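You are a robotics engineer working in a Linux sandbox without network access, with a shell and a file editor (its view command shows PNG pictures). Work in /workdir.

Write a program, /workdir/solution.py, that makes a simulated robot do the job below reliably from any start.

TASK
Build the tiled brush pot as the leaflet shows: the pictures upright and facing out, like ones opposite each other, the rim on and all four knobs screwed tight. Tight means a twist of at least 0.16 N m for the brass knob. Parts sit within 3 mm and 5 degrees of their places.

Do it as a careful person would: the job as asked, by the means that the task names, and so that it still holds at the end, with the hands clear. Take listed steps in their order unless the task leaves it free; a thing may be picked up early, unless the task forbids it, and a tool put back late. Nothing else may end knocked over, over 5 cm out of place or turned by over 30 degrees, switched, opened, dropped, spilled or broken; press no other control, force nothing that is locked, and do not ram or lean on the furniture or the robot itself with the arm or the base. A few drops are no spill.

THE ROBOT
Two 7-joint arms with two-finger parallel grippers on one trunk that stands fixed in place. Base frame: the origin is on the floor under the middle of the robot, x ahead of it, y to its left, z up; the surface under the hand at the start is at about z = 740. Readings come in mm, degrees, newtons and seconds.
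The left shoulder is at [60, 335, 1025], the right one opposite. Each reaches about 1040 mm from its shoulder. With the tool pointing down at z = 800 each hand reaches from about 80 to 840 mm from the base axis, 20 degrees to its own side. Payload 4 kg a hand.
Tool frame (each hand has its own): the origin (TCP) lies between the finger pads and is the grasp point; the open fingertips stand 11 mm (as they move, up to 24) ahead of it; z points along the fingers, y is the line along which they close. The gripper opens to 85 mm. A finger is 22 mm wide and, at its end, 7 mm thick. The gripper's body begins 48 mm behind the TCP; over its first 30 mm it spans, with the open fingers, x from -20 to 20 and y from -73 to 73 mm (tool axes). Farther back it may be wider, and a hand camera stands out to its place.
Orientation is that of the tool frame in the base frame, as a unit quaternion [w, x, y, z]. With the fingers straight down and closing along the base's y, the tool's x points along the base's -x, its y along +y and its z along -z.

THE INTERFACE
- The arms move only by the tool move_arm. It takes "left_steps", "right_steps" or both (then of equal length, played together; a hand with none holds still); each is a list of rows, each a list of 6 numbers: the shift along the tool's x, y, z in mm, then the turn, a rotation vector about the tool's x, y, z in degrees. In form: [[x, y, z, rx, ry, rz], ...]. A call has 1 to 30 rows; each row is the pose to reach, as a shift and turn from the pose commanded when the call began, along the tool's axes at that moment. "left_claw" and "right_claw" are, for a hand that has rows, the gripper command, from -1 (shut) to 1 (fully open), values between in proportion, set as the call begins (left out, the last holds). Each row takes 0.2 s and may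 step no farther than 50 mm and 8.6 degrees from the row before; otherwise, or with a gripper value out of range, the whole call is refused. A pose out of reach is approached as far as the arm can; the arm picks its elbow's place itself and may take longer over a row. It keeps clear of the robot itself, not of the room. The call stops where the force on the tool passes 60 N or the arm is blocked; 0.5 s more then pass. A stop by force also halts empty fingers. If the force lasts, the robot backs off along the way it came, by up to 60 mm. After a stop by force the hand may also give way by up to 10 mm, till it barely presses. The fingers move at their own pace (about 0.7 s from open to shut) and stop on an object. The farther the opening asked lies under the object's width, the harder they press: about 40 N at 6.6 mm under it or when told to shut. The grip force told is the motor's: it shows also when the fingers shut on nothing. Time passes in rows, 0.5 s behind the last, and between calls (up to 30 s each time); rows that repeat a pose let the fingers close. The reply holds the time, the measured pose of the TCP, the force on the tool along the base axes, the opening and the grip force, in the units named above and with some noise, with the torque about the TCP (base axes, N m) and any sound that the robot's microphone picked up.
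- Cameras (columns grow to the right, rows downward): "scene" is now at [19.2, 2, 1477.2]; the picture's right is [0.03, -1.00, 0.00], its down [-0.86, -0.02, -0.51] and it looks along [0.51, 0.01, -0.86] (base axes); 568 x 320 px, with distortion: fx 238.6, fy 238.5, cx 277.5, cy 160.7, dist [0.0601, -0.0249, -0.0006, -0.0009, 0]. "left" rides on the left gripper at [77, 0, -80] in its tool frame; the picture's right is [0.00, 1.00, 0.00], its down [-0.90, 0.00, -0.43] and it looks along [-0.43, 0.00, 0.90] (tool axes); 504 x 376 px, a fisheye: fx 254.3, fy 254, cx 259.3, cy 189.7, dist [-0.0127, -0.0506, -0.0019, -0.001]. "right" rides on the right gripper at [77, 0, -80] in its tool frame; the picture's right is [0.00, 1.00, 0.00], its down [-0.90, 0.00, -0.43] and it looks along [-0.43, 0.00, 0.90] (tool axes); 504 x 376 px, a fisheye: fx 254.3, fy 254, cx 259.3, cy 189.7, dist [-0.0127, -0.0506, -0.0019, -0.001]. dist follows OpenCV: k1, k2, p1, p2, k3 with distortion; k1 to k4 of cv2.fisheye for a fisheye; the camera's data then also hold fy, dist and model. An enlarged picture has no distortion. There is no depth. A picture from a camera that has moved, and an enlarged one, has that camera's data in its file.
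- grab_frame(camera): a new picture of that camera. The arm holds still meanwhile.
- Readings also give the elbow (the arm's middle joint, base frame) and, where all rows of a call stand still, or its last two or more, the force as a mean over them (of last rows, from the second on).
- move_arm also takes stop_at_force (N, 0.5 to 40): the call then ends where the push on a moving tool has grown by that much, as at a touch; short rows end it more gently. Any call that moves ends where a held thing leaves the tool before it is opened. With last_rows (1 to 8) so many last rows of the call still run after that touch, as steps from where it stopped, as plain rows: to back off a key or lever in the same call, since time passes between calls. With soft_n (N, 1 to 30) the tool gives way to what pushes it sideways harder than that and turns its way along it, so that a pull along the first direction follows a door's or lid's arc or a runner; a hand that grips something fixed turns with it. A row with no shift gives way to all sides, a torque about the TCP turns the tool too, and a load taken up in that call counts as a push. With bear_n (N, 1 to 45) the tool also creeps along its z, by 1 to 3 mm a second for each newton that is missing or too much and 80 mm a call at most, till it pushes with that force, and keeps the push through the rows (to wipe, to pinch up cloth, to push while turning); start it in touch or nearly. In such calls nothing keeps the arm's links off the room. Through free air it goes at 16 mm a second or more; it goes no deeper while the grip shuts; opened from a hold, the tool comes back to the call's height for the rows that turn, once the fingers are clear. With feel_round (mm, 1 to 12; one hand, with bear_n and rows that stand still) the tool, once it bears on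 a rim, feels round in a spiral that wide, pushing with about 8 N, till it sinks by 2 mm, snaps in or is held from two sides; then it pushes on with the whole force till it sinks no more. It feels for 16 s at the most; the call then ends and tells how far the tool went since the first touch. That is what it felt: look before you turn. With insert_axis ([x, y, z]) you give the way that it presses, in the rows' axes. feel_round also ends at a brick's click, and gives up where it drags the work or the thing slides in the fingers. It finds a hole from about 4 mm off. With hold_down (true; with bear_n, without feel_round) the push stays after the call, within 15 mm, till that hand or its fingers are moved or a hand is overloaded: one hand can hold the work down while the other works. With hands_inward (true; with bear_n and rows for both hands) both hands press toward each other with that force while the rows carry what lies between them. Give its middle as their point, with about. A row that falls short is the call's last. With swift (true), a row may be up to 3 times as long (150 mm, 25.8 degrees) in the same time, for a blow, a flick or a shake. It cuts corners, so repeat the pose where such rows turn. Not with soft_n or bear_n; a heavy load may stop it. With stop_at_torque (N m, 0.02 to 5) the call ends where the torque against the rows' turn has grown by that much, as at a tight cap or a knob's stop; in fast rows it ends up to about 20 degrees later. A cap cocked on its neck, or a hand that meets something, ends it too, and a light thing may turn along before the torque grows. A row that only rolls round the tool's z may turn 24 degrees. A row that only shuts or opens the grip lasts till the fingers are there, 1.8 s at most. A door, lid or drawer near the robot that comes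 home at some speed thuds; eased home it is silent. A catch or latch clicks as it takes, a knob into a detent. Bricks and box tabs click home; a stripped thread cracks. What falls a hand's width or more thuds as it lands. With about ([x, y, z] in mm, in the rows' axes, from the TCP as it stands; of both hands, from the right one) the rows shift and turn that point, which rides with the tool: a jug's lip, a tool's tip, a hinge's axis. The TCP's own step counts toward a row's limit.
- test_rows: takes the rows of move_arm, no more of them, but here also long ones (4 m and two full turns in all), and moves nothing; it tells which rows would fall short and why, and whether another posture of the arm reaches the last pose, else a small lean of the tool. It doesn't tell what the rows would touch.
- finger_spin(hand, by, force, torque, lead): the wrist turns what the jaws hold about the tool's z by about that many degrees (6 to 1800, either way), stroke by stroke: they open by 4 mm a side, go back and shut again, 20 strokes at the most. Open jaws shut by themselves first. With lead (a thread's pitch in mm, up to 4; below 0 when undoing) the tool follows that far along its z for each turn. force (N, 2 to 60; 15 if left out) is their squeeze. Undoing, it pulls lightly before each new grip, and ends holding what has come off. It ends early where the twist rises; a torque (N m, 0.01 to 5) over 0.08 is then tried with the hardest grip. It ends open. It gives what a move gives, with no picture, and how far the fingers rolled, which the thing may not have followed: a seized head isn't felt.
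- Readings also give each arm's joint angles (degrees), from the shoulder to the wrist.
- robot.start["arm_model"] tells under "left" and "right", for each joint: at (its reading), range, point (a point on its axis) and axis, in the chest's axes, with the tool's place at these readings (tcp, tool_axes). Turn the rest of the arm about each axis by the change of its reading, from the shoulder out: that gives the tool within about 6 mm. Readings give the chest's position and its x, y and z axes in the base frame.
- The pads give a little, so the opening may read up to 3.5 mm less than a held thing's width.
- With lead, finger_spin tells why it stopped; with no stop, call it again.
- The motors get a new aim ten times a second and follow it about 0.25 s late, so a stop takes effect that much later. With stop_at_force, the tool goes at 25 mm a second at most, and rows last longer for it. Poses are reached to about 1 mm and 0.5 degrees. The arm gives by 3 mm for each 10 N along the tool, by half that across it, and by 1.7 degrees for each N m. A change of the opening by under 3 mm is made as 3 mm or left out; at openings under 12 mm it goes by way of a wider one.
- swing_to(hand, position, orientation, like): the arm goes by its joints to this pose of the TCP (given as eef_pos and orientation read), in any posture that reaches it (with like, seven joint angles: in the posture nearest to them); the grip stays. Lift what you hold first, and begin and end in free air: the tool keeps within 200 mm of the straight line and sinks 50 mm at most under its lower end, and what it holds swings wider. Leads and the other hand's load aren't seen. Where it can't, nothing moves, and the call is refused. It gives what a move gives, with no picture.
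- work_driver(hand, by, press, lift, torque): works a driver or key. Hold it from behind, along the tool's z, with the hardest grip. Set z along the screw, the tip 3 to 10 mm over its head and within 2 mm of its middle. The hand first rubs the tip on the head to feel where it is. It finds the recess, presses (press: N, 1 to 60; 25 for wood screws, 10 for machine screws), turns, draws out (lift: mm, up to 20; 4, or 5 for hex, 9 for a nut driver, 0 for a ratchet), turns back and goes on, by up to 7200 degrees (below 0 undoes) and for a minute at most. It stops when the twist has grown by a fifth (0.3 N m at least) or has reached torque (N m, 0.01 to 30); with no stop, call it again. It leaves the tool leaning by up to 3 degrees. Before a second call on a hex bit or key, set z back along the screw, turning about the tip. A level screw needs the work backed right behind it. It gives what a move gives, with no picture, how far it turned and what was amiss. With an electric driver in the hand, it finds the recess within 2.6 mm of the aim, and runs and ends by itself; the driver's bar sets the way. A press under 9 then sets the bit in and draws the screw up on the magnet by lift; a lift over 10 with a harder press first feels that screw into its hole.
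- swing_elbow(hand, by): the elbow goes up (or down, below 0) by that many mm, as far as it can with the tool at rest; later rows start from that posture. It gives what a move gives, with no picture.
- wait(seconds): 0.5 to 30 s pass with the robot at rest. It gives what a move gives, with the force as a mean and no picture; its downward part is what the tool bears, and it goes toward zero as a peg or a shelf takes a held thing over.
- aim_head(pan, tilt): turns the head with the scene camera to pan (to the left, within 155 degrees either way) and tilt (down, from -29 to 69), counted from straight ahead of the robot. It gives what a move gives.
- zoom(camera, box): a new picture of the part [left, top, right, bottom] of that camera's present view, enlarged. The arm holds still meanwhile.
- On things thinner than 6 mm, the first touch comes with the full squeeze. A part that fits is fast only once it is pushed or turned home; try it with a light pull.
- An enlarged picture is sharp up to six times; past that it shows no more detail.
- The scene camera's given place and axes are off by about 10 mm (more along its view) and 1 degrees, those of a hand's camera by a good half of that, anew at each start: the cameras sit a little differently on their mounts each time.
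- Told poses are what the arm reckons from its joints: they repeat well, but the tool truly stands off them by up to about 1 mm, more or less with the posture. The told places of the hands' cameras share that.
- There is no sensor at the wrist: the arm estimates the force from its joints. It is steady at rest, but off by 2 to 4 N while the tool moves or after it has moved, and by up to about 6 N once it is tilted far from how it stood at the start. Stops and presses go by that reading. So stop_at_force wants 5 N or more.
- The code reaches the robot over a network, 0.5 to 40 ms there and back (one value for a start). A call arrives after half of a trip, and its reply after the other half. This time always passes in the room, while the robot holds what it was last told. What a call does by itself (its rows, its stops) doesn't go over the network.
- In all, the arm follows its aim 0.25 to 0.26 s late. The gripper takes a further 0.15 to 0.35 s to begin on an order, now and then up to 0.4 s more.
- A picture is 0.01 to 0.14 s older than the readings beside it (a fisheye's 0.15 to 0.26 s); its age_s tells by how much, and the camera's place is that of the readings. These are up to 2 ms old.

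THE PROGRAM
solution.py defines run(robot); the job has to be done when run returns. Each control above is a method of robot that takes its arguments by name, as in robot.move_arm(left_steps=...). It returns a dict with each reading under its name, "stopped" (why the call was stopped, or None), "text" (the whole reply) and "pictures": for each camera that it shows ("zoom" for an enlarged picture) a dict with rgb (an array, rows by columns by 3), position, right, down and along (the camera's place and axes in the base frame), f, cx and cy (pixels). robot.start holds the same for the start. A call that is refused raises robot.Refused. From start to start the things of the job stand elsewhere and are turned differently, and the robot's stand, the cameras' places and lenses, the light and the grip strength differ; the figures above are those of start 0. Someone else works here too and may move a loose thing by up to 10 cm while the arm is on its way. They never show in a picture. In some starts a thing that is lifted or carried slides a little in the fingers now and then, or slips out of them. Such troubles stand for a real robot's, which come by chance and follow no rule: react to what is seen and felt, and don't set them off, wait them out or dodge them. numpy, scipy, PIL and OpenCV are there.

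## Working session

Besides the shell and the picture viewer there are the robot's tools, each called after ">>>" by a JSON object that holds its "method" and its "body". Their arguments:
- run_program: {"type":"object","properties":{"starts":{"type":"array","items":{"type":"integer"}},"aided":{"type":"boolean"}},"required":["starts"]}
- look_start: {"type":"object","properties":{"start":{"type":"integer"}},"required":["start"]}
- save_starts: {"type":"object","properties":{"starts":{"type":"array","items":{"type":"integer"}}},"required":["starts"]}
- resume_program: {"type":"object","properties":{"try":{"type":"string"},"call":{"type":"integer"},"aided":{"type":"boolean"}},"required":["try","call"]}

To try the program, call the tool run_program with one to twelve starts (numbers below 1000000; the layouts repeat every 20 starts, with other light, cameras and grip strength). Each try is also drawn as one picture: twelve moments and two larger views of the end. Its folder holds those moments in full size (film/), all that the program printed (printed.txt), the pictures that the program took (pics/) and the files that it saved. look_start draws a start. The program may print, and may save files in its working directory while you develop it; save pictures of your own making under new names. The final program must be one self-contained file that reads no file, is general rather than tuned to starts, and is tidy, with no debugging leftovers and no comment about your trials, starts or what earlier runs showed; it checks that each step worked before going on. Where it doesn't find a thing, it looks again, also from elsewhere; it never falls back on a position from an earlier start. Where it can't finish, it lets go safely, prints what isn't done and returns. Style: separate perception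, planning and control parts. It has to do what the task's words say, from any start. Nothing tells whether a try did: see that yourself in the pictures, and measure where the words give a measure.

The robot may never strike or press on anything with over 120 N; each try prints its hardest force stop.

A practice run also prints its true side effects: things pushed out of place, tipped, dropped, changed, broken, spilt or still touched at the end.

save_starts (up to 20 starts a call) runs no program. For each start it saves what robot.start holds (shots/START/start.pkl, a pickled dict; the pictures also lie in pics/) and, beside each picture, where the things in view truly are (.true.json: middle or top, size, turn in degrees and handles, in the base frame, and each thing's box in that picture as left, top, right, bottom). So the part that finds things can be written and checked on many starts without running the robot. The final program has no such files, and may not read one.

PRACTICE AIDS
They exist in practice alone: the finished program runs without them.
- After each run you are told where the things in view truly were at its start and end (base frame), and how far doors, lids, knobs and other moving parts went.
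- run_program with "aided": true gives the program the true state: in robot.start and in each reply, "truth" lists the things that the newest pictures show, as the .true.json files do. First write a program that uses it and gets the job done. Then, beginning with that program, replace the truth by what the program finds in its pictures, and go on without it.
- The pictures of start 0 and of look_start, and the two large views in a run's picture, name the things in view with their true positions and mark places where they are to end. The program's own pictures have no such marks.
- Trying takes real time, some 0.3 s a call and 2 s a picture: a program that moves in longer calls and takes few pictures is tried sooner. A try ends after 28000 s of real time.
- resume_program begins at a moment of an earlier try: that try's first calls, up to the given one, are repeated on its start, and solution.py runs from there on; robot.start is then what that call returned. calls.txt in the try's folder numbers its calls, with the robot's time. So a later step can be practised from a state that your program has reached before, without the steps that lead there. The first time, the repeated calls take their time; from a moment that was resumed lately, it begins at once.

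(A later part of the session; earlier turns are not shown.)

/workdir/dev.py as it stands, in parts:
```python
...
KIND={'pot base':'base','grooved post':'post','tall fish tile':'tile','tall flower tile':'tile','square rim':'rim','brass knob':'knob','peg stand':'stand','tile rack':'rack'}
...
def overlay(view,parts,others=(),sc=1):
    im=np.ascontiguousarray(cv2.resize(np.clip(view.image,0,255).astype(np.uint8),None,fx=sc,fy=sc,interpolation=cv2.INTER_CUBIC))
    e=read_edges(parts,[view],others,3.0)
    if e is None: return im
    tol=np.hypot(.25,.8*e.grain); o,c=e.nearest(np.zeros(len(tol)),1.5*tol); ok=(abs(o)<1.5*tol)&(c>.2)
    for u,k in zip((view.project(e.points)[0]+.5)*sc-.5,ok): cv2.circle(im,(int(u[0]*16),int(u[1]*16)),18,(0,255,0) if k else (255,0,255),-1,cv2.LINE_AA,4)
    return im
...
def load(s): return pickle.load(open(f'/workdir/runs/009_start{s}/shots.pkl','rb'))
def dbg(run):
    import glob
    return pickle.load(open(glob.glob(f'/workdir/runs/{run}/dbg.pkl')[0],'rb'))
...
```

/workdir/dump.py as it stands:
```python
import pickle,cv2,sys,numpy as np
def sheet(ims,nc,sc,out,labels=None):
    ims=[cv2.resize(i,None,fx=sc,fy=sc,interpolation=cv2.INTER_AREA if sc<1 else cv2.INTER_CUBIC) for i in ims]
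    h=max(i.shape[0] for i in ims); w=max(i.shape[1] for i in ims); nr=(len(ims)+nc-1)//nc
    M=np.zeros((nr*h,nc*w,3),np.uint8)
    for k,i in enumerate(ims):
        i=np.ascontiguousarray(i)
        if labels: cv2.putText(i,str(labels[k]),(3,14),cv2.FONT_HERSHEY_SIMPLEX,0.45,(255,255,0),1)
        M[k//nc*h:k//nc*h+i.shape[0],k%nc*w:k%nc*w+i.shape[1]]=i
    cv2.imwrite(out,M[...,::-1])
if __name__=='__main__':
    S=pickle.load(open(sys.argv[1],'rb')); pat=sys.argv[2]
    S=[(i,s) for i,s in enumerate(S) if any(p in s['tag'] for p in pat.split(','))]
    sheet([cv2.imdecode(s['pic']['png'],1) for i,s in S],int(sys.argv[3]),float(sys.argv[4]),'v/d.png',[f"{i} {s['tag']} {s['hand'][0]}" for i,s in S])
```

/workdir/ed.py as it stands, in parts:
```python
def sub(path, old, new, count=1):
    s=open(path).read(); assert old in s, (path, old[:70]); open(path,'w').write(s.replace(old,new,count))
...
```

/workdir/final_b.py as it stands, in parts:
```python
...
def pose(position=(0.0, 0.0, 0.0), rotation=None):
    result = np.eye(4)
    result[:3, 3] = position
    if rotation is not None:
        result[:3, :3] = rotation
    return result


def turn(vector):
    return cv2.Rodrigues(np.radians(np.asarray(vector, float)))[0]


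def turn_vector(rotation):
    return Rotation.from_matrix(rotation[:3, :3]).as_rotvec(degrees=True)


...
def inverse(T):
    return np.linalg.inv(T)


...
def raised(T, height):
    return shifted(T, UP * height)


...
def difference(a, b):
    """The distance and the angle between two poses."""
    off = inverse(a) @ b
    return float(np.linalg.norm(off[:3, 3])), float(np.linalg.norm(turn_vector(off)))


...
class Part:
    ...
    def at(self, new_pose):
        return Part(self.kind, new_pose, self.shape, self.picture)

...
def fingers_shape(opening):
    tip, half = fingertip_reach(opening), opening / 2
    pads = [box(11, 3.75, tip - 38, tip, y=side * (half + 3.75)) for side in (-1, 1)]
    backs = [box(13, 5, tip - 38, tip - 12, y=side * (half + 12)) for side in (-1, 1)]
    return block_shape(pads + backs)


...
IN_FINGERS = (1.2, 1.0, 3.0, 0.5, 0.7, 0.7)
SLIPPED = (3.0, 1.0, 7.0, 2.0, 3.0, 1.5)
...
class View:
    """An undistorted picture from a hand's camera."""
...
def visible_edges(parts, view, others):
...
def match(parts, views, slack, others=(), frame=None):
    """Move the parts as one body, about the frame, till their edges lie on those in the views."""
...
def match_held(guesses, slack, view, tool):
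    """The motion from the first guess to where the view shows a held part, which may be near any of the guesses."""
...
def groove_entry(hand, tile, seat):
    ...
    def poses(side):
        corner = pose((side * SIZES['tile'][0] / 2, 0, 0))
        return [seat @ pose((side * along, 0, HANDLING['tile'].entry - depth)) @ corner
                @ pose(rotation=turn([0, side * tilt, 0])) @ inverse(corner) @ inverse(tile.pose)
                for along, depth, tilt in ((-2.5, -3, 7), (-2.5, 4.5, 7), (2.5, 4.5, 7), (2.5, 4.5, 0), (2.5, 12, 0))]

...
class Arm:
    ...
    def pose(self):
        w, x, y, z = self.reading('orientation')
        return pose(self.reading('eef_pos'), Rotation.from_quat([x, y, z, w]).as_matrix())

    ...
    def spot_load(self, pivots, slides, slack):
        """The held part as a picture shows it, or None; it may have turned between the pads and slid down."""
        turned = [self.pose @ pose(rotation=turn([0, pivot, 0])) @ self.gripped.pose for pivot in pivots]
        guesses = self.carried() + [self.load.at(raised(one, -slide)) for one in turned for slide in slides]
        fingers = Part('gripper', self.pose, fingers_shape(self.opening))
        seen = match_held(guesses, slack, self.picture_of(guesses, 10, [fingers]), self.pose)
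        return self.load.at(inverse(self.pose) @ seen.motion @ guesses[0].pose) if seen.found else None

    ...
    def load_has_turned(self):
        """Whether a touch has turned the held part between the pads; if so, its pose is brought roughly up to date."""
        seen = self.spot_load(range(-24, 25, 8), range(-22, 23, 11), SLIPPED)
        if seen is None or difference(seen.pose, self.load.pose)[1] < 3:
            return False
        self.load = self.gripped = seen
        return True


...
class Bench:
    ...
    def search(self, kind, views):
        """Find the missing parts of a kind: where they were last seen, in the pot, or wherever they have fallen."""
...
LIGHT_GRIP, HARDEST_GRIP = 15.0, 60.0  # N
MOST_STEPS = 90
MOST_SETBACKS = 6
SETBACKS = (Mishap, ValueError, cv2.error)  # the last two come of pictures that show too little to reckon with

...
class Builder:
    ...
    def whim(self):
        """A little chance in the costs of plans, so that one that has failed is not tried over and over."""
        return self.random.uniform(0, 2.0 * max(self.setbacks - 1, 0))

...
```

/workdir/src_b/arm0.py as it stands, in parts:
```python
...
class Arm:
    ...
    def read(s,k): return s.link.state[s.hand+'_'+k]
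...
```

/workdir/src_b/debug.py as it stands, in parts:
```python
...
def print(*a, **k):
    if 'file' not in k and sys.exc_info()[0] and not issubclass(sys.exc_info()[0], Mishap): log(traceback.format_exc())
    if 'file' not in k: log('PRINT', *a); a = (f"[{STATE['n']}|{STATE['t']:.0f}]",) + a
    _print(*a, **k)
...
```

```bash
cd /workdir && awk -F'[][|]' '$2>=300 && $2<=390' runs/053_start76/log.txt | grep -v "fit#" | cut -c1-215
```

```text
[300|432] < mount 
[300|432] < do_step 
[300|432] > do_step ('tile', 'fish', [0])
[300|432] > pick ('right', 'tile', array([ 501.5, -189.7,  752.4]), 0, 'tilt', 0)
[301|433]       move_a r 1 {} [491.8 150.2 917.4] F [-0.4  0.9 -2.4] w 29.9 g 0.0 j [ 57  53  26  48 -20  81 -30] Mz 0.04  
[302|436]       move_a r 11 {} [ 501.  -190.1  918.9] F [-1.6 -0.8 -0.5] w 29.9 g 0.0 j [ 47  32  45  96 -25  61 -54] Mz -0.02  
[303|437]       move_a r 3 {} [ 500.8 -189.   897.9] F [-0.9 -2.1 -1. ] w 29.9 g 0.0 j [ 46  34  44  97 -27  59 -52] Mz 0.04  
[305|437]       move_a r 1 {} [ 500.9 -189.8  883.7] F [-1.7  2.  -1.6] w 29.9 g 0.0 j [ 45  35  43  98 -28  57 -52] Mz -0.12  
[306|440]       move_a r 9 {'stop_at_force': 8.0} [ 501.  -189.4  844.6] F [ 0.8 -0.8 -1.2] w 29.9 g 0.0 j [ 44  38  41 101 -31  51 -50] Mz 0.0  | tile [ -1.   -0.6 -42.6] z752 y-60 t0 base[-172.0]
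[307|441]       move_a r 1 {'right_claw': -1.0} [ 500.9 -189.5  844.7] F [ 0.3 -1.  -1.2] w 6.8 g 37.0 j [ 44  38  41 101 -31  51 -50] Mz 0.0  | tile [ -0.9   0.5 -42.7] z752 y-60 t0 base[-172.0]
[308|443]       move_a r 7 {} [ 500.4 -189.2  884.9] F [-0.7 -0.8 -4.3] w 6.8 g 37.0 j [ 46  35  44  98 -28  57 -52] Mz 0.01  | tile [ -0.4   0.2 -42.9] z792 y-60 t0 base[-172.0]
[309|443] < pick True
[310|445]       move_a r 4 {} [ 500.3 -189.1  989.7] F [-1.3  0.4 -1.9] w 6.8 g 36.0 j [ 48  28  47  88 -21  72 -58] Mz -0.01  | tile [ -0.3   0.1 -42.7] z897 y-61 t0 base[-172.0]
[311|448]       move_a r 11 {} [500.4 -58.5 989.6] F [ 0.7 -1.2 -1.2] w 6.8 g 37.0 j [ 47  31  28  76 -15  75 -11] Mz -0.07  | tile [ -0.4   0.5 -42.6] z897 y7 t1 base[-172.0]
[312|450]       move_a r 5 {} [500.  -57.6 900.2] F [-1.1  0.  -2.5] w 6.8 g 37.0 j [ 48  37  27  85 -18  61  -9] Mz 0.08  | tile [  0.   -0.4 -43.2] z808 y7 t0 base[-172.0]
[313|451]       move_a r 4 {} [ 500.9  -57.1 1018.2] F [-0.6  0.  -2.5] w 6.8 g 36.0 j [ 48  31  30  72 -15  80 -12] Mz -0.06  | tile [ -0.9   0.1 -43.2] z925 y7 t0 base[-172.0]
[314|453]       move_a r 4 {} [ 505.6   60.2 1016.4] F [-1.6  0.  -1.2] w 6.8 g 36.0 j [ 52  42  27  52 -18  88 -23] Mz 0.05  | tile [ -0.6  -0.2 -43.4] z923 y7 t0 base[-172.0]
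[315|455]       move_a r 3 {} [ 504.9   61.3 1003. ] F [ 0.9 -0.1 -4.9] w 6.8 g 36.0 j [ 53  42  27  55 -18  85 -23] Mz -0.25  | tile [  0.1  -0.3 -43. ] z910 y7 t0 base[-172.0]
[318|456]       move_a r 3 {} [504.8  62.1 981.7] F [-1.6  0.  -1.6] w 6.8 g 37.0 j [ 53  42  27  57 -18  82 -22] Mz -0.05  | tile [ -0.8  -0.1 -42.7] z889 y8 t0 base[-172.0]
[319|459]       move_a r 4 {} [494.4  61.9 956.2] F [-1.   0.2 -2. ] w 6.8 g 37.0 j [ 60  38  30  71 -15  67 -23] Mz -0.19  | tile [  5.6   0.1 -42.2] z860 y8 t7 base[-172.0]
[319|459]    homed [-0.4  0.2  0.2] ang [-0.4 -0.2 -0. ]
[320|460]       move_a r 5 {'stop_at_force': 6.0} [494.9  60.9 947.8] F [ 0.2 -0.8 -0.6] w 6.8 g 37.0 j [ 60  39  30  73 -16  65 -23] Mz 0.03  | tile [  5.1   0.1 -42.8] z851 y8 t7 base[-172.0]
[321|461]       move_a r 3 {} [492.   60.1 949.1] F [-0.2 -0.6 -4.5] w 6.8 g 37.0 j [ 60  38  30  73 -16  65 -23] Mz 0.0  | tile [  5.    0.9 -43.1] z852 y8 t7 base[-172.0]
[322|463]       move_a r 7 {} [501.9  62.4 945.1] F [ 1.1  1.  -0.3] w 6.8 g 36.0 j [ 54  43  27  63 -18  76 -21] Mz -0.07  | tile [  0.1  -0.4 -43.1] z852 y8 t0 base[-173.0]
[323|465]       move_a r 5 {'stop_at_force': 6.0} [502.8  61.9 937. ] F [ 0.2  0.3 -0.3] w 6.8 g 36.0 j [ 54  44  27  63 -19  75 -21] Mz 0.04  | tile [  0.2   0.1 -43. ] z844 y8 t0 base[-173.0]
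[324|466]       move_a r 4 {} [502.4  62.  957.5] F [-0.2 -0.3 -1.9] w 6.8 g 36.0 j [ 54  43  27  61 -18  78 -22] Mz 0.01  | tile [ -0.4   0.  -43.5] z865 y8 t0 base[-173.0]
[325|467]       move_a r 4 {} [504.9  61.9 982.7] F [-0.9  0.  -2.1] w 6.8 g 37.0 j [ 53  43  27  57 -18  83 -22] Mz -0.01  | tile [  0.1  -0.9 -42.7] z890 y8 t0 base[-173.0]
[325|467] TRIAL 1 right push 1.5 in pot moved (array([ 0., -1.,  0.]), -1.0)
[326|468]       move_a r 1 {} [ 504.9   62.2 1002.1] F [-0.7 -0.5 -1.8] w 6.8 g 37.0 j [ 52  42  27  54 -18  86 -23] Mz -0.25  | tile [ -0.9  -0.2 -43.1] z909 y8 t0 base[-173.0]
[327|469]       move_a r 3 {} [ 504.7   61.8 1003.1] F [ 0.2 -1.6 -1.8] w 6.8 g 37.0 j [ 53  42  27  54 -17  85 -23] Mz -0.07  | tile [  0.3   0.2 -43.1] z910 y7 t0 base[-173.0]
[330|471]       move_a r 3 {} [503.   62.2 981.5] F [-0.3 -2.3 -1.3] w 6.8 g 36.0 j [ 53  42  27  58 -17  82 -23] Mz -0.06  | tile [  0.   -0.2 -43.5] z889 y7 t0 base[-173.0]
[331|473]       move_a r 4 {} [494.7  60.1 956.3] F [-0.9 -0.1 -0.1] w 6.8 g 37.0 j [ 60  38  30  72 -16  66 -23] Mz 0.14  | tile [  5.3   0.9 -42.3] z859 y7 t7 base[-173.0]
[332|473]       move_a r 1 {} [494.4  61.  955.9] F [-0.4 -1.2 -1.1] w 6.8 g 36.0 j [ 60  38  30  71 -15  67 -23] Mz 0.22  | tile [  4.6   0.  -42.9] z859 y8 t7 base[-173.0]
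[332|473]    homed [-0.4  0.2 -0.2] ang [-0.1  0.2  0.1]
[333|475]       move_a r 5 {'stop_at_force': 6.0} [494.3  60.2 948.6] F [-0.3  1.4 -1.1] w 6.8 g 37.0 j [ 60  38  30  73 -15  65 -23] Mz 0.0  | tile [  4.7   0.8 -42.6] z852 y8 t7 base[-173.0]
[334|476]       move_a r 3 {} [492.   60.  949.2] F [-0.7  0.  -3.2] w 6.8 g 37.0 j [ 60  38  30  73 -16  66 -23] Mz -0.15  | tile [  5.    0.  -42.2] z853 y8 t7 base[-173.0]
[335|478]       move_a r 7 {} [502.4  62.  944.1] F [-0.6 -0.7 -1.6] w 6.8 g 37.0 j [ 54  43  27  63 -19  76 -21] Mz 0.02  | tile [  0.6   0.  -43.1] z851 y8 t1 base[-173.0]
[336|480]       move_a r 5 {'stop_at_force': 6.0} [502.7  61.3 937.5] F [ 0.5 -1.2 -2.3] w 6.8 g 37.0 j [ 54  44  27  64 -19  75 -21] Mz -0.08  | tile [  0.3  -0.3 -42.5] z845 y7 t0 base[-173.0]
[337|481]       move_a r 3 {} [503.3  61.9 957.7] F [ 0.7  0.1 -1.1] w 6.8 g 36.0 j [ 54  43  27  61 -18  78 -22] Mz -0.06  | tile [ -0.3   0.1 -42.7] z865 y7 t0 base[-173.0]
[338|482]       move_a r 4 {} [503.7  61.8 982.4] F [-1.4  0.8 -2.9] w 6.8 g 36.0 j [ 53  42  27  58 -18  82 -23] Mz -0.11  | tile [  0.3   0.2 -43.4] z890 y7 t0 base[-173.0]
[338|482] TRIAL 1 right push 0.5 in pot moved (array([0., 0., 0.]), 0.0)
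[339|483]       move_a r 1 {} [ 503.4   61.6 1003.4] F [-2.6 -2.1 -3.8] w 6.8 g 37.0 j [ 53  42  27  55 -17  85 -23] Mz -0.03  | tile [ -0.4  -0.6 -43.4] z910 y7 t0 base[-173.0]
[340|484]       move_a r 3 {} [ 503.3   61.7 1002.5] F [-0.9 -1.7 -3.3] w 6.8 g 38.0 j [ 53  42  27  55 -17  85 -23] Mz 0.03  | tile [ -0.3  -0.7 -42.5] z910 y8 t0 base[-173.0]
[343|487]       move_a r 3 {} [503.8  62.1 983. ] F [-0.1  0.7 -0.9] w 6.8 g 37.0 j [ 53  42  27  58 -17  82 -22] Mz 0.02  | tile [  0.2  -0.1 -43. ] z890 y8 t0 base[-173.0]
[344|488]       move_a r 4 {} [494.5  60.6 956.7] F [ 0.1 -0.8 -2.9] w 6.8 g 37.0 j [ 60  38  30  72 -15  67 -24] Mz 0.11  | tile [  5.5   0.4 -42.7] z860 y7 t7 base[-173.0]
[344|488]    homed [ 0.2 -0.2  0.7] ang [-0.  -0.1 -0.3]
[345|490]       move_a r 6 {'stop_at_force': 6.0} [494.7  60.7 950.1] F [0.6 0.8 2.5] w 6.8 g 37.0 j [ 61  39  30  73 -15  65 -24] Mz 0.05  | tile [  5.3   0.3 -48.1] z848 y7 t7 base[-173.0]
[346|491]       move_a r 3 {} [493.5  60.6 949.9] F [ 1.6 -0.1  3.3] w 6.8 g 37.0 j [ 61  38  30  73 -15  65 -24] Mz 0.04  | tile [  5.5   0.4 -47.9] z848 y8 t7 base[-173.0]
[347|493]       move_a r 7 {} [503.   62.1 952.4] F [-2.5 -1.9 15.8] w 6.8 g 37.0 j [ 54  43  27  61 -19  78 -22] Mz -0.06  | tile [  1.   -0.1 -47.4] z853 y7 t3 base[-173.0]
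[348|494]       move_a r 9 {'stop_at_force': 6.0} [501.7  61.9 946.5] F [-3.7  0.6  0.1] w 6.8 g 37.0 j [ 53  44  27  61 -19  78 -22] Mz 0.04 STOP | tile [  3.3   0.1 -46.5] z844 y8 t10 base[-170.0]
[349|496]       move_a r 6 {'stop_at_force': 6.0} [501.2  61.8 946.3] F [-2.9  1.2 -1.1] w 6.8 g 37.0 j [ 54  44  27  61 -19  78 -22] Mz 0.0 STOP | tile [  3.8   0.2 -46.3] z844 y8 t11 base[-170.0]
[350|498]       move_a r 4 {} [501.7  61.  966.3] F [ 0.1  0.7 -3.2] w 6.8 g 37.0 j [ 54  42  27  60 -18  79 -22] Mz -0.05  | tile [  4.3   0.  -46.3] z864 y8 t12 base[-169.0]
[351|499]       move_a r 3 {} [505.   61.1 981.6] F [-0.4  0.  -0.7] w 6.8 g 37.0 j [ 53  43  27  57 -18  83 -23] Mz 0.03  | tile [  4.    0.9 -46.6] z879 y7 t11 base[-169.0]
[351|499] TRIAL 1 right push -0.5 second pot moved (array([ 4., -2.,  0.]), 4.0)
[352|499]       move_a r 1 {} [ 503.8   61.9 1002.1] F [ 1.1  1.3 -3.2] w 6.8 g 37.0 j [ 53  42  27  54 -17  86 -23] Mz 0.03  | tile [  3.2   0.1 -50.1] z897 y7 t10 base[-169.0]
[353|500]       move_a r 3 {} [ 503.7   61.6 1003.6] F [-0.7  0.4 -0.5] w 6.8 g 37.0 j [ 53  42  27  55 -17  85 -23] Mz -0.02  | tile [  3.3   0.4 -52.6] z896 y8 t10 base[-169.0]
[356|500] TURN True v 79 believed tilt 0.2 seen 12.1 [ 5.7  1.3 -7.4] | truth (array([  2.1,   0.5, -10.5]), 10)
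[357|504]       move_a r 3 {} [ 510.8   59.6 1003. ] F [-1.6  0.  -1. ] w 6.8 g 37.0 j [ 52  42  26  54 -17  86 -20] Mz 0.13  | tile [  4.2   0.4 -52. ] z895 y11 t10 base[-169.0]
[360|505]       move_a r 1 {} [511.2  59.9 995. ] F [-1.9  0.7 -2.4] w 6.8 g 37.0 j [ 51  44  26  52 -17  87 -19] Mz -0.02  | tile [  2.8  -0.9 -52. ] z888 y11 t9 base[-169.0]
[361|506]       move_a r 4 {} [500.6  57.9 969.8] F [-0.2  0.1  0.1] w 6.8 g 37.0 j [ 57  38  27  68 -14  71 -20] Mz -0.02  | tile [  8.4   1.1 -51.8] z860 y11 t16 base[-169.0]
[362|507]       move_a r 1 {} [500.2  58.4 969.8] F [-3.3 -1.6  2.6] w 6.8 g 36.0 j [ 57  39  27  68 -14  71 -21] Mz 0.06  | tile [  8.8   0.6 -51.8] z860 y11 t16 base[-169.0]
[363|508]       move_a r 1 {} [500.6  58.4 969.9] F [-2.9  0.6  4.1] w 6.8 g 37.0 j [ 57  39  27  67 -14  71 -20] Mz 0.01  | tile [  8.4   0.6 -51.9] z860 y11 t16 base[-169.0]
[364|509]       move_a r 1 {} [500.8  58.2 970.1] F [-3.1 -0.6  4.8] w 6.8 g 37.0 j [ 57  39  27  67 -14  71 -20] Mz 0.14  | tile [  8.2   0.8 -52.1] z860 y11 t16 base[-169.0]
[364|509]    homed [0.1 0.4 1.4] ang [-0.1 -0.1  0.2]
[365|510]       move_a r 6 {'stop_at_force': 6.0} [502.1  57.2 969.7] F [ 0.1  0.5 -0.6] w 6.8 g 37.0 j [ 56  39  27  67 -14  71 -20] Mz -0.03 STOP | tile [  8.9   0.8 -51.7] z860 y11 t17 base[-169.0]
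[366|512]       move_a r 6 {'stop_at_force': 6.0} [501.8  57.2 969.8] F [-0.8  1.1  0.6] w 6.8 g 37.0 j [ 56  39  27  67 -14  72 -20] Mz -0.05 STOP | tile [  8.2   0.8 -51.8] z860 y11 t16 base[-169.0]
[367|513]       move_a r 3 {} [501.8  56.2 990.1] F [-0.1 -0.7 -2.8] w 6.8 g 37.0 j [ 56  38  27  64 -14  75 -21] Mz 0.1  | tile [  8.2   0.8 -52.1] z880 y11 t16 base[-169.0]
[368|514]       move_a r 1 {} [511.3  60.2 994.7] F [-1.   0.4 -2.7] w 6.8 g 37.0 j [ 49  44  21  51 -14  87 -22] Mz -0.06  | tile [  2.7  -0.2 -52.7] z887 y11 t10 base[-169.0]
[368|514] TRIAL 1 right push 2.5 first pot moved (array([0., 0., 0.]), 0.0)
[369|514]       move_a r 1 {} [ 511.1   60.4 1014.6] F [-0.3  0.3 -3.1] w 6.8 g 36.0 j [ 49  43  21  48 -14  91 -22] Mz -0.01  | tile [  2.9  -0.4 -52.6] z907 y11 t10 base[-169.0]
[370|515]       move_a r 3 {} [ 511.4   59.4 1015.4] F [-1.1  0.3 -3.6] w 6.8 g 37.0 j [ 48  43  21  48 -14  90 -21] Mz -0.11  | tile [  2.6  -0.4 -52.4] z908 y11 t10 base[-169.0]
[373|515] TURN True v 84 believed tilt 0.6 seen 10.1 [3.6 0.3 4.1] | truth (array([ 1.9, -0.5,  2.9]), 10)
[374|518]       move_a r 3 {} [ 511.3   59.6 1015.4] F [ 0.9  0.8 -2.6] w 6.8 g 37.0 j [ 49  43  21  48 -14  91 -22] Mz -0.01  | tile [  2.7  -0.6 -52.4] z908 y11 t10 base[-169.0]
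[377|520]       move_a r 3 {} [512.2  59.9 994.7] F [ 0.1 -1.  -2.4] w 6.8 g 37.0 j [ 49  44  21  50 -14  88 -21] Mz 0.1  | tile [  1.8  -0.9 -52.7] z887 y12 t9 base[-169.0]
[378|522]       move_a r 4 {} [500.8  57.9 969.4] F [ 0.8 -0.1  0.7] w 6.8 g 37.0 j [ 55  39  23  66 -11  72 -23] Mz -0.14  | tile [  9.2   0.1 -51.4] z860 y12 t16 base[-169.0]
[379|523]       move_a r 1 {} [500.8  57.4 969.3] F [-1.8 -1.3  2.5] w 6.8 g 37.0 j [ 54  38  22  67 -11  71 -22] Mz -0.12  | tile [  9.2   0.6 -51.3] z859 y11 t16 base[-169.0]
[379|523]    homed [-0.  -0.3  0.7] ang [ 0.2 -0.1 -0.1]
[380|524]       move_a r 6 {'stop_at_force': 6.0} [500.9  58.4 969.4] F [-3.1 -1.3 -0.3] w 6.8 g 37.0 j [ 54  38  22  66 -11  72 -23] Mz 0.01 STOP | tile [  9.1   0.6 -51.4] z860 y11 t16 base[-169.0]
[381|526]       move_a r 3 {} [501.1  58.  989. ] F [-0.8  0.  -1.9] w 6.8 g 36.0 j [ 54  38  22  63 -11  75 -23] Mz -0.13  | tile [  7.9   0.  -52. ] z879 y11 t16 base[-169.0]
[382|527]       move_a r 3 {} [511.7  60.2 995.1] F [-0.7 -1.8 -2.4] w 6.8 g 37.0 j [ 49  44  20  51 -14  87 -21] Mz 0.11  | tile [  3.3  -0.2 -52.1] z888 y12 t10 base[-169.0]
[382|527] TRIAL 1 right push 3.5 first pot moved (array([0., 0., 0.]), 0.0)
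[383|527]       move_a r 1 {} [ 511.6   60.  1015.1] F [ 0.3  0.4 -3.4] w 6.8 g 37.0 j [ 48  43  20  48 -13  91 -22] Mz 0.06  | tile [  2.4   0.  -52.1] z908 y12 t10 base[-169.0]
[384|528]       move_a r 3 {} [ 511.7   60.1 1014.8] F [ 2.3 -0.5 -2.9] w 6.8 g 37.0 j [ 48  44  20  47 -14  92 -22] Mz -0.11  | tile [  2.3  -0.1 -51.8] z908 y12 t9 base[-169.0]
[387|528] TURN True v 89 believed tilt 0.2 seen 9.9 [3.9 0.4 4. ] | truth (array([1.9, 0.5, 2.7]), 9)
[388|532]       move_a r 3 {} [ 512.    59.2 1015.8] F [ 0.   0.8 -2. ] w 6.8 g 36.0 j [ 48  44  20  47 -14  92 -21] Mz -0.16  | tile [  2.   -0.2 -51.8] z908 y12 t9 base[-169.0]
```

```bash
cd /workdir && cat dev.py | head -30; cat > t60.py <<'EOF'
from dev import *
import glob, re
rows=[]
for d in sorted(glob.glob('runs/053_*')):
    V=pickle.load(open(d+'/dbg.pkl','rb'))['views']
    for c in pickle.load(open(d+'/trials.pkl','rb')):
        rows.append((d,c,V[c['v']],V[c['v']-1]))
def mk(s):
    return View(cv2.imdecode(s['png'],1).astype(np.float32),s['camera'],s['focal'],s['centre'],[Part('gripper',s['tool'],fingers_shape(s['width']))])
def one(i):
    d,c,s,prev=rows[i]; tool=s['tool']; view=mk(s)
    b=Part('tile',tool@c['load']); g=c['gripped']
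    ts=[t for t in s['truth'] if KIND.get(t['name'])=='tile']; t=min(ts,key=lambda t:np.linalg.norm(t['centre']-b.middle))
    guesses=[b.at(raised(tool@pose(rotation=turn([0,p,0]))@g,-sl)) for p in range(-24,25,8) for sl in range(-22,23,11)]
    first=match([b],[view],IN_FINGERS,frame=tool)
    ms=[(match([q],[view],SLIPPED,frame=tool),q) for q in guesses]
    m,q=max(ms,key=lambda x:x[0].support); q=q.at(m.motion@q.pose)
    close=match([b],[mk(prev)],IN_FINGERS,frame=tool)
    qc=match([q],[mk(prev)],IN_FINGERS,frame=tool)
    return f"{d[9:]} v{c['v']} verdict {c['verdict']} truth tilt {t['tilt']} | unturned {first.support:.2f} best {m.support:.2f} ang {difference(q.pose,b.pose)[1]:.0f} | close pic: unturned {close.support:.2f} best {qc.support:.2f}"
from multiprocessing import Pool
with Pool(2) as P: print('\n'.join(P.map(one,range(len(rows)))))
EOF
python t60.py
python - <<'EOF'
import re,glob
for d in sorted(glob.glob('runs/053_*')):
    L=[l for l in open(d+'/log.txt') if 'fit#' not in l]
    out=[]
    for i,l in enumerate(L):
        m=re.search(r'TRIAL \d \w+ push (\S+) (\w+)',l)
        if m and m[2]!='first':
            j=i
            while 'homed' not in L[j]: j-=1
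            plain=[x for x in L[j:i] if re.search(r'move_a . \d+ \{\}',x)]
            f=re.search(r'F \[(.*?)\]',plain[1])[1].split()
            out.append(f"{m[2][0]}:{float(f[2]):.0f}")
    print(d,' '.join(out))
EOF
```

```text
import pickle,sys,time,json,os
for m in ('geometry','parts','edges','survey','strays','planning','regrip'):
    if os.path.exists(f'/workdir/src/{m}.py'): exec(compile(open(f'/workdir/src/{m}.py').read(),m,'exec'))
from dump import sheet
np.set_printoptions(precision=2,suppress=True,linewidth=160)
def mkview(s,err=np.eye(4)):
    p=s['pic']; R=np.c_[p['right'],p['down'],p['along']]; U,_,V=np.linalg.svd(R)
    return View(cv2.imdecode(p['png'],1).astype(np.float32),pose(p['position'],U@V)@err,p['f'],np.array([p['cx'],p['cy']]),[Part('gripper',s['tool'],gripper_shape(s['width']))])
KIND={'pot base':'base','grooved post':'post','tall fish tile':'tile','tall flower tile':'tile','square rim':'rim','brass knob':'knob','peg stand':'stand','tile rack':'rack'}
def truth_parts(tr): return [Part(KIND[t['name']],upright(*t['centre'][:2],t['foot_top_z'][0],t['yaw'])) for t in tr if t['name'] in KIND]
def overlay(view,parts,others=(),sc=1):
    im=np.ascontiguousarray(cv2.resize(np.clip(view.image,0,255).astype(np.uint8),None,fx=sc,fy=sc,interpolation=cv2.INTER_CUBIC))
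    e=read_edges(parts,[view],others,3.0)
    if e is None: return im
    tol=np.hypot(.25,.8*e.grain); o,c=e.nearest(np.zeros(len(tol)),1.5*tol); ok=(abs(o)<1.5*tol)&(c>.2)
    for u,k in zip((view.project(e.points)[0]+.5)*sc-.5,ok): cv2.circle(im,(int(u[0]*16),int(u[1]*16)),18,(0,255,0) if k else (255,0,255),-1,cv2.LINE_AA,4)
    return im
def moved(parts,m): return [p.at(m.motion@p.pose) for p in parts]
def load(s): return pickle.load(open(f'/workdir/runs/009_start{s}/shots.pkl','rb'))
def dbg(run):
    import glob
    return pickle.load(open(glob.glob(f'/workdir/runs/{run}/dbg.pkl')[0],'rb'))
def dview(D,i):
    s=D['views'][i]
    return View(cv2.imdecode(s['png'],1).astype(np.float32),s['camera'],s['focal'],s['centre'],[Part('gripper',s['tool'],gripper_shape(round(s['width'])))]+[Part(*l) for l in s['load']])
def dfit(D,k):
    f=D['fits'][k]; return [Part(*p) for p in f['parts']],[dview(D,i) for i in f['views']],f['slack'],[Part(*p) for p in f['others']],f['frame']
start13 v62 verdict False truth tilt 0 | unturned 0.59 best 0.61 ang 0 | close pic: unturned 0.61 best 0.60
start13 v67 verdict False truth tilt 1 | unturned 0.63 best 0.63 ang 0 | close pic: unturned 0.61 best 0.60
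start13 v89 verdict False truth tilt 0 | unturned 0.58 best 0.59 ang 0 | close pic: unturned 0.60 best 0.61
start13 v111 verdict False truth tilt 0 | unturned 0.42 best 0.51 ang 0 | close pic: unturned 0.44 best 0.36
start13 v133 verdict False truth tilt 0 | unturned 0.56 best 0.57 ang 1 | close pic: unturned 0.45 best 0.48
start18 v64 verdict False truth tilt 2 | unturned 0.59 best 0.59 ang 1 | close pic: unturned 0.54 best 0.55
start18 v84 verdict False truth tilt 2 | unturned 0.60 best 0.63 ang 1 | close pic: unturned 0.63 best 0.66
start18 v108 verdict False truth tilt 2 | unturned 0.53 best 0.53 ang 0 | close pic: unturned 0.57 best 0.57
start76 v65 verdict True truth tilt 0 | unturned 0.44 best 0.64 ang 25 | close pic: unturned 0.41 best 0.52
start76 v79 verdict True truth tilt 10 | unturned 0.29 best 0.56 ang 12 | close pic: unturned 0.23 best 0.47
start76 v84 verdict True truth tilt 10 | unturned 0.39 best 0.56 ang 10 | close pic: unturned 0.30 best 0.52
start76 v89 verdict True truth tilt 9 | unturned 0.33 best 0.57 ang 10 | close pic: unturned 0.34 best 0.49
start76 v96 verdict True truth tilt 29 | unturned 0.33 best 0.55 ang 20 | close pic: unturned 0.32 best 0.45
start76 v132 verdict False truth tilt 1 | unturned 0.57 best 0.58 ang 0 | close pic: unturned 0.56 best 0.56
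start76 v175 verdict False truth tilt 0 | unturned 0.66 best 0.66 ang 0 | close pic: unturned 0.63 best 0.63
start96 v62 verdict True truth tilt 0 | unturned 0.37 best 0.54 ang 26 | close pic: unturned 0.41 best 0.40
start96 v67 verdict True truth tilt 0 | unturned 0.39 best 0.45 ang 23 | close pic: unturned 0.47 best 0.32
start96 v89 verdict False truth tilt 1 | unturned 0.42 best 0.51 ang 0 | close pic: unturned 0.52 best 0.51
start96 v111 verdict False truth tilt 1 | unturned 0.52 best 0.57 ang 0 | close pic: unturned 0.57 best 0.56
start96 v133 verdict False truth tilt 1 | unturned 0.60 best 0.60 ang 0 | close pic: unturned 0.60 best 0.61
runs/053_start13 i:-2 i:-0 i:-1 i:-1 i:-1 s:1 s:7 i:-1 i:-1 i:-1 i:0 i:0 i:-1 s:8 i:-1 i:-0 i:-2 i:-1 i:-1 i:-2 s:6 i:-2 i:-1 i:-1 i:-1 i:0 i:5 s:8
runs/053_start18 i:-1 i:-1 i:-1 i:0 i:0 i:-1 s:10 i:-0 i:-1 i:-0 i:0 i:-1 s:6 i:1 i:-1 i:-0 i:-1 i:-1 i:-1 i:-0 s:9 i:-0 i:-1 i:-1 i:1 i:1 i:4 i:3
runs/053_start76 i:-1 i:-2 i:-2 i:-1 i:-2 i:-2 s:7 i:-0 i:-2 s:16 i:5 s:3 i:-2 i:-3 i:-3 i:-2 i:-2 s:5 i:-2 i:-3 i:-3 i:-2 i:-0 i:-2 i:-0 i:0 i:-2 i:-2 i:-2 i:-3 i:-3 i:1 s:7
runs/053_start96 i:0 i:1 i:-0 i:1 i:-0 s:7 s:5 i:0 i:0 i:0 i:-0 i:-1 i:-1 s:9 i:-0 i:0 i:0 i:0 i:0 i:2 s:5 i:1 i:-1 i:-2 i:1 i:1 i:2 s:3
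```

```bash
cd /workdir && cat > t61.py <<'EOF'
exec(open('t60.py').read().split('def one')[0])
from PIL import Image
def pic(i):
    d,c,s,prev=rows[i]; tool=s['tool']; view=mk(s)
    b=Part('tile',tool@c['load']); g=c['gripped']
    guesses=[b.at(raised(tool@pose(rotation=turn([0,p,0]))@g,-sl)) for p in range(-24,25,8) for sl in range(-22,23,11)]
    first=match([b],[view],IN_FINGERS,frame=tool)
    ms=[(match([q],[view],SLIPPED,frame=tool),q) for q in guesses]
    m,q=max(ms,key=lambda x:x[0].support); q=q.at(m.motion@q.pose)
    print(d,c['v'],len(visible_edges([q],view,())[0]),len(visible_edges([b],view,())[0]),(inverse(tool)@q.pose)[:3,3],(inverse(tool)@b.pose)[:3,3],turn_vector(inverse(b.pose)@q.pose))
    return np.vstack([overlay(view,[b.at(first.motion@b.pose)]),overlay(view,[q])])
from multiprocessing import Pool
with Pool(2) as P: ims=P.map(pic,[8,15,16,9])
Image.fromarray(np.hstack(ims)).save('m.png')
EOF
python t61.py
```

```text
runs/053_start96 62 62 99 [-47.16   0.44  80.97] [ 1.12  0.51 90.68] [  0.97 -26.24  -3.32]
runs/053_start76 79 89 93 [16.14 -0.73 97.93] [ 0.32  0.01 91.4 ] [  0.29 -11.85  -0.2 ]
```

View /workdir/m.png

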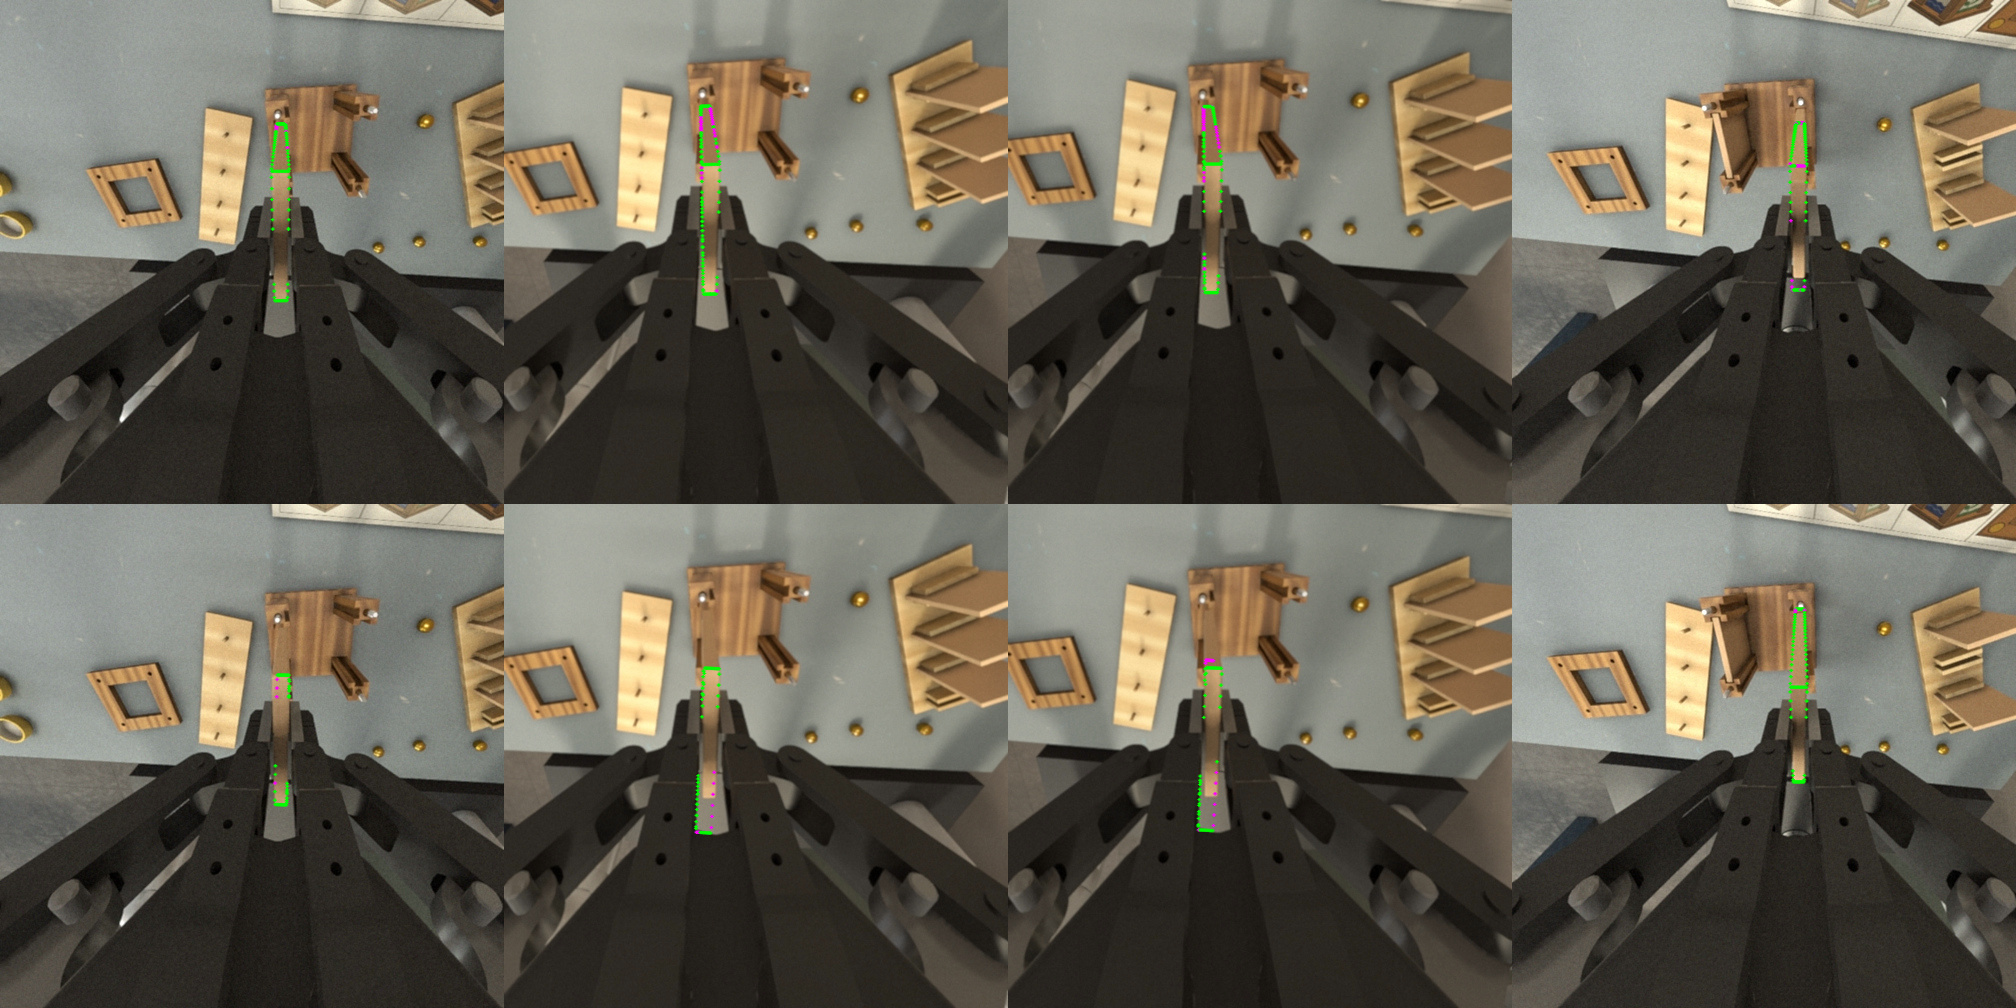

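```bash
cd /workdir && cat > t62.py <<'EOF'
exec(open('t60.py').read().split('def one')[0])
def one(i):
    d,c,s,prev=rows[i]; tool=s['tool']; view=mk(s)
    b=Part('tile',tool@c['load']); g=c['gripped']
    ts=[t for t in s['truth'] if KIND.get(t['name'])=='tile']; t=min(ts,key=lambda t:np.linalg.norm(t['centre']-b.middle))
    out=f"{d[9:]} v{c['v']} truth {t['tilt']:3} |"
    for piv in (range(-16,25,8),range(-12,25,9),range(-8,25,8)):
        guesses=[b]+[b.at(raised(tool@pose(rotation=turn([0,p,0]))@g,-sl)) for p in piv for sl in range(-22,23,11)]
        m=match_held(guesses,SLIPPED,view,tool); out+=f" {difference(m.motion@b.pose,b.pose)[1]:3.0f} ({m.support:.2f})"
    guesses=[b.at(raised(tool@pose(rotation=turn([0,p,0]))@g,-sl)) for p in range(-24,25,8) for sl in range(-22,23,11)]
    def sc(q,sl):
        m=match([q],[view],sl,frame=tool); q=q.at(m.motion@q.pose); return m.support*len(visible_edges([q],view,())[0]),q
    f=sc(b,IN_FINGERS); o=max((sc(q,SLIPPED) for q in guesses),key=lambda x:x[0])
    return out+f" | weighted unturned {f[0]:.0f} best {o[0]:.0f} ang {difference(o[1].pose,b.pose)[1]:.0f}"
from multiprocessing import Pool
with Pool(2) as P: print('\n'.join(P.map(one,range(len(rows)))))
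EOF
python t62.py
```

```text
start13 v62 truth   0 |   0 (0.59)   0 (0.59)   0 (0.59) | weighted unturned 55 best 57 ang 1
start13 v67 truth   1 |   0 (0.63)   0 (0.63)   0 (0.63) | weighted unturned 56 best 59 ang 2
start13 v89 truth   0 |   0 (0.58)   0 (0.58)   0 (0.58) | weighted unturned 61 best 62 ang 0
start13 v111 truth   0 |   0 (0.51)   0 (0.49)   0 (0.51) | weighted unturned 56 best 68 ang 0
start13 v133 truth   0 |   0 (0.56)   0 (0.56)   0 (0.56) | weighted unturned 74 best 73 ang 0
start18 v64 truth   2 |   1 (0.59)   1 (0.59)   1 (0.59) | weighted unturned 55 best 56 ang 1
start18 v84 truth   2 |   0 (0.60)   0 (0.60)   0 (0.60) | weighted unturned 56 best 60 ang 1
start18 v108 truth   2 |   0 (0.53)   0 (0.53)   0 (0.53) | weighted unturned 49 best 49 ang 0
start76 v65 truth   0 |   1 (0.44)   1 (0.44)   1 (0.44) | weighted unturned 42 best 47 ang 2
start76 v79 truth  10 |  12 (0.56)  12 (0.56)  12 (0.56) | weighted unturned 27 best 50 ang 12
start76 v84 truth  10 |  10 (0.56)  10 (0.57)  10 (0.56) | weighted unturned 36 best 50 ang 10
start76 v89 truth   9 |  10 (0.57)  10 (0.57)  10 (0.57) | weighted unturned 30 best 51 ang 10
start76 v96 truth  29 |  20 (0.55)  20 (0.55)  20 (0.55) | weighted unturned 30 best 49 ang 20
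start76 v132 truth   1 |   0 (0.57)   0 (0.57)   0 (0.57) | weighted unturned 52 best 53 ang 0
start76 v175 truth   0 |   0 (0.66)   0 (0.66)   0 (0.66) | weighted unturned 66 best 66 ang 0
start96 v62 truth   0 |   0 (0.37)  11 (0.44)   0 (0.37) | weighted unturned 49 best 53 ang 18
start96 v67 truth   0 |   0 (0.39)   0 (0.39)   0 (0.39) | weighted unturned 44 best 47 ang 10
start96 v89 truth   1 |   0 (0.51)   0 (0.48)   0 (0.51) | weighted unturned 41 best 60 ang 0
start96 v111 truth   1 |   0 (0.52)   0 (0.52)   0 (0.52) | weighted unturned 50 best 54 ang 0
start96 v133 truth   1 |   0 (0.60)   0 (0.60)   0 (0.60) | weighted unturned 56 best 57 ang 1
```

```bash
cd /workdir && python - <<'EOF'
from ed import sub
sub('src/planning.py', "((-2.5, -3, 7), (-2.5, 4.5, 7), (2.5, 4.5, 7), (2.5, 4.5, 0), (2.5, 12, 0))", "((-2.5, -3, 7), (-2.5, 4.5, 7), (1.5, 4.5, 7), (1.5, 4.5, 0), (1.5, 12, 0))")
sub('src/control.py', '''        """Whether a touch has turned the held part between the pads; if so, its pose is brought roughly up to date."""
        seen = self.spot_load(range(-24, 25, 8), range(-22, 23, 11), SLIPPED)''',
'''        """Whether a touch has turned the held tile between the pads; if so, its pose is brought roughly up to date.

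        Only turns that leave its side in the camera's sight are tried, as its top alone fits almost anywhere.
        """
        seen = self.spot_load(range(-16, 25, 8), range(-22, 23, 11), SLIPPED)''')
sub('src/job.py', "MOST_STEPS = 90\nMOST_SETBACKS = 6\n", "MOST_STEPS = 120\nMOST_SETBACKS = 10\n")
sub('src/job.py', "2.0 * max(self.setbacks - 1, 0))", "2.0 * np.clip(self.setbacks - 1, 0, 5))")
EOF
python build.py && diff solution.py final_b.py; cp solution.py final_c.py; rm -rf src_c; cp -r src src_c; python -m pyflakes solution.py 2>&1 | head; python -c "
import importlib.util as u; s=u.spec_from_file_location('s','solution.py'); m=u.module_from_spec(s); s.loader.exec_module(m); print('imports ok', m.MOST_SETBACKS)"; grep -n -i "open(\|pickle\|truth\|debug\|trial\|todo\|sleep" solution.py; grep -n "print(" solution.py; awk 'length>130' solution.py | wc -l; sed -n 1,30p solution.py
```

```text
1457c1457
<                 for along, depth, tilt in ((-2.5, -3, 7), (-2.5, 4.5, 7), (1.5, 4.5, 7), (1.5, 4.5, 0), (1.5, 12, 0))]
---
>                 for along, depth, tilt in ((-2.5, -3, 7), (-2.5, 4.5, 7), (2.5, 4.5, 7), (2.5, 4.5, 0), (2.5, 12, 0))]
1910,1914c1910,1911
<         """Whether a touch has turned the held tile between the pads; if so, its pose is brought roughly up to date.
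< 
<         Only turns that leave its side in the camera's sight are tried, as its top alone fits almost anywhere.
<         """
<         seen = self.spot_load(range(-16, 25, 8), range(-22, 23, 11), SLIPPED)
---
>         """Whether a touch has turned the held part between the pads; if so, its pose is brought roughly up to date."""
>         seen = self.spot_load(range(-24, 25, 8), range(-22, 23, 11), SLIPPED)
2150,2151c2147,2148
< MOST_STEPS = 120
< MOST_SETBACKS = 10
---
> MOST_STEPS = 90
> MOST_SETBACKS = 6
2174c2171
<         return self.random.uniform(0, 2.0 * np.clip(self.setbacks - 1, 0, 5))
---
>         return self.random.uniform(0, 2.0 * max(self.setbacks - 1, 0))
python3.13: No module named pyflakes
imports ok 10
1260:    def footprint(tool):
1264:        return gap_at(tool) >= min(wanted, *(gap - 1 + 0.2 * np.abs(footprint(tool) - end).max() for end, gap in ends))
1267:    ends = [(footprint(tool), gap_at(tool)) for tool in (start, goal)]
2203:                print(f'Looking again: {mishap}.')
2521:        print(f'The pot is built; its knobs bore twists of {[knob.twist for knob in builder.knobs]} N m.')
2525:        print(f'Not done: {count} knob(s) not tight.' if kind == 'twist' else f'Not done: {count} {name}(s) not in place.')
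0
"""Builds the tiled brush pot: four posts, two fish tiles, two flower tiles, the rim and four knobs.

Perception matches edge models of the parts with enlarged pictures from the hands' cameras, which are first
calibrated on the pot's base. Planning picks the arm, the grip and the route for each part, and a way to stand
up a part that has fallen. Control moves the arms by sight and touch. The job checks every step, and looks over
the table anew whenever one did not go as planned.
"""
import contextlib
import functools
import heapq
import itertools
from dataclasses import dataclass, replace

import cv2
import numpy as np
from scipy import ndimage
from scipy.optimize import least_squares
from scipy.spatial.transform import Rotation

# ======================================================================================
# Geometry: poses are 4 x 4 matrices in the base frame, in millimetres and degrees
# ======================================================================================

TABLE_Z = 740.0
UP = np.array([0.0, 0.0, 1.0])
POINT_DOWN = np.diag([-1.0, 1.0, -1.0])


def pose(position=(0.0, 0.0, 0.0), rotation=None):
    result = np.eye(4)
```

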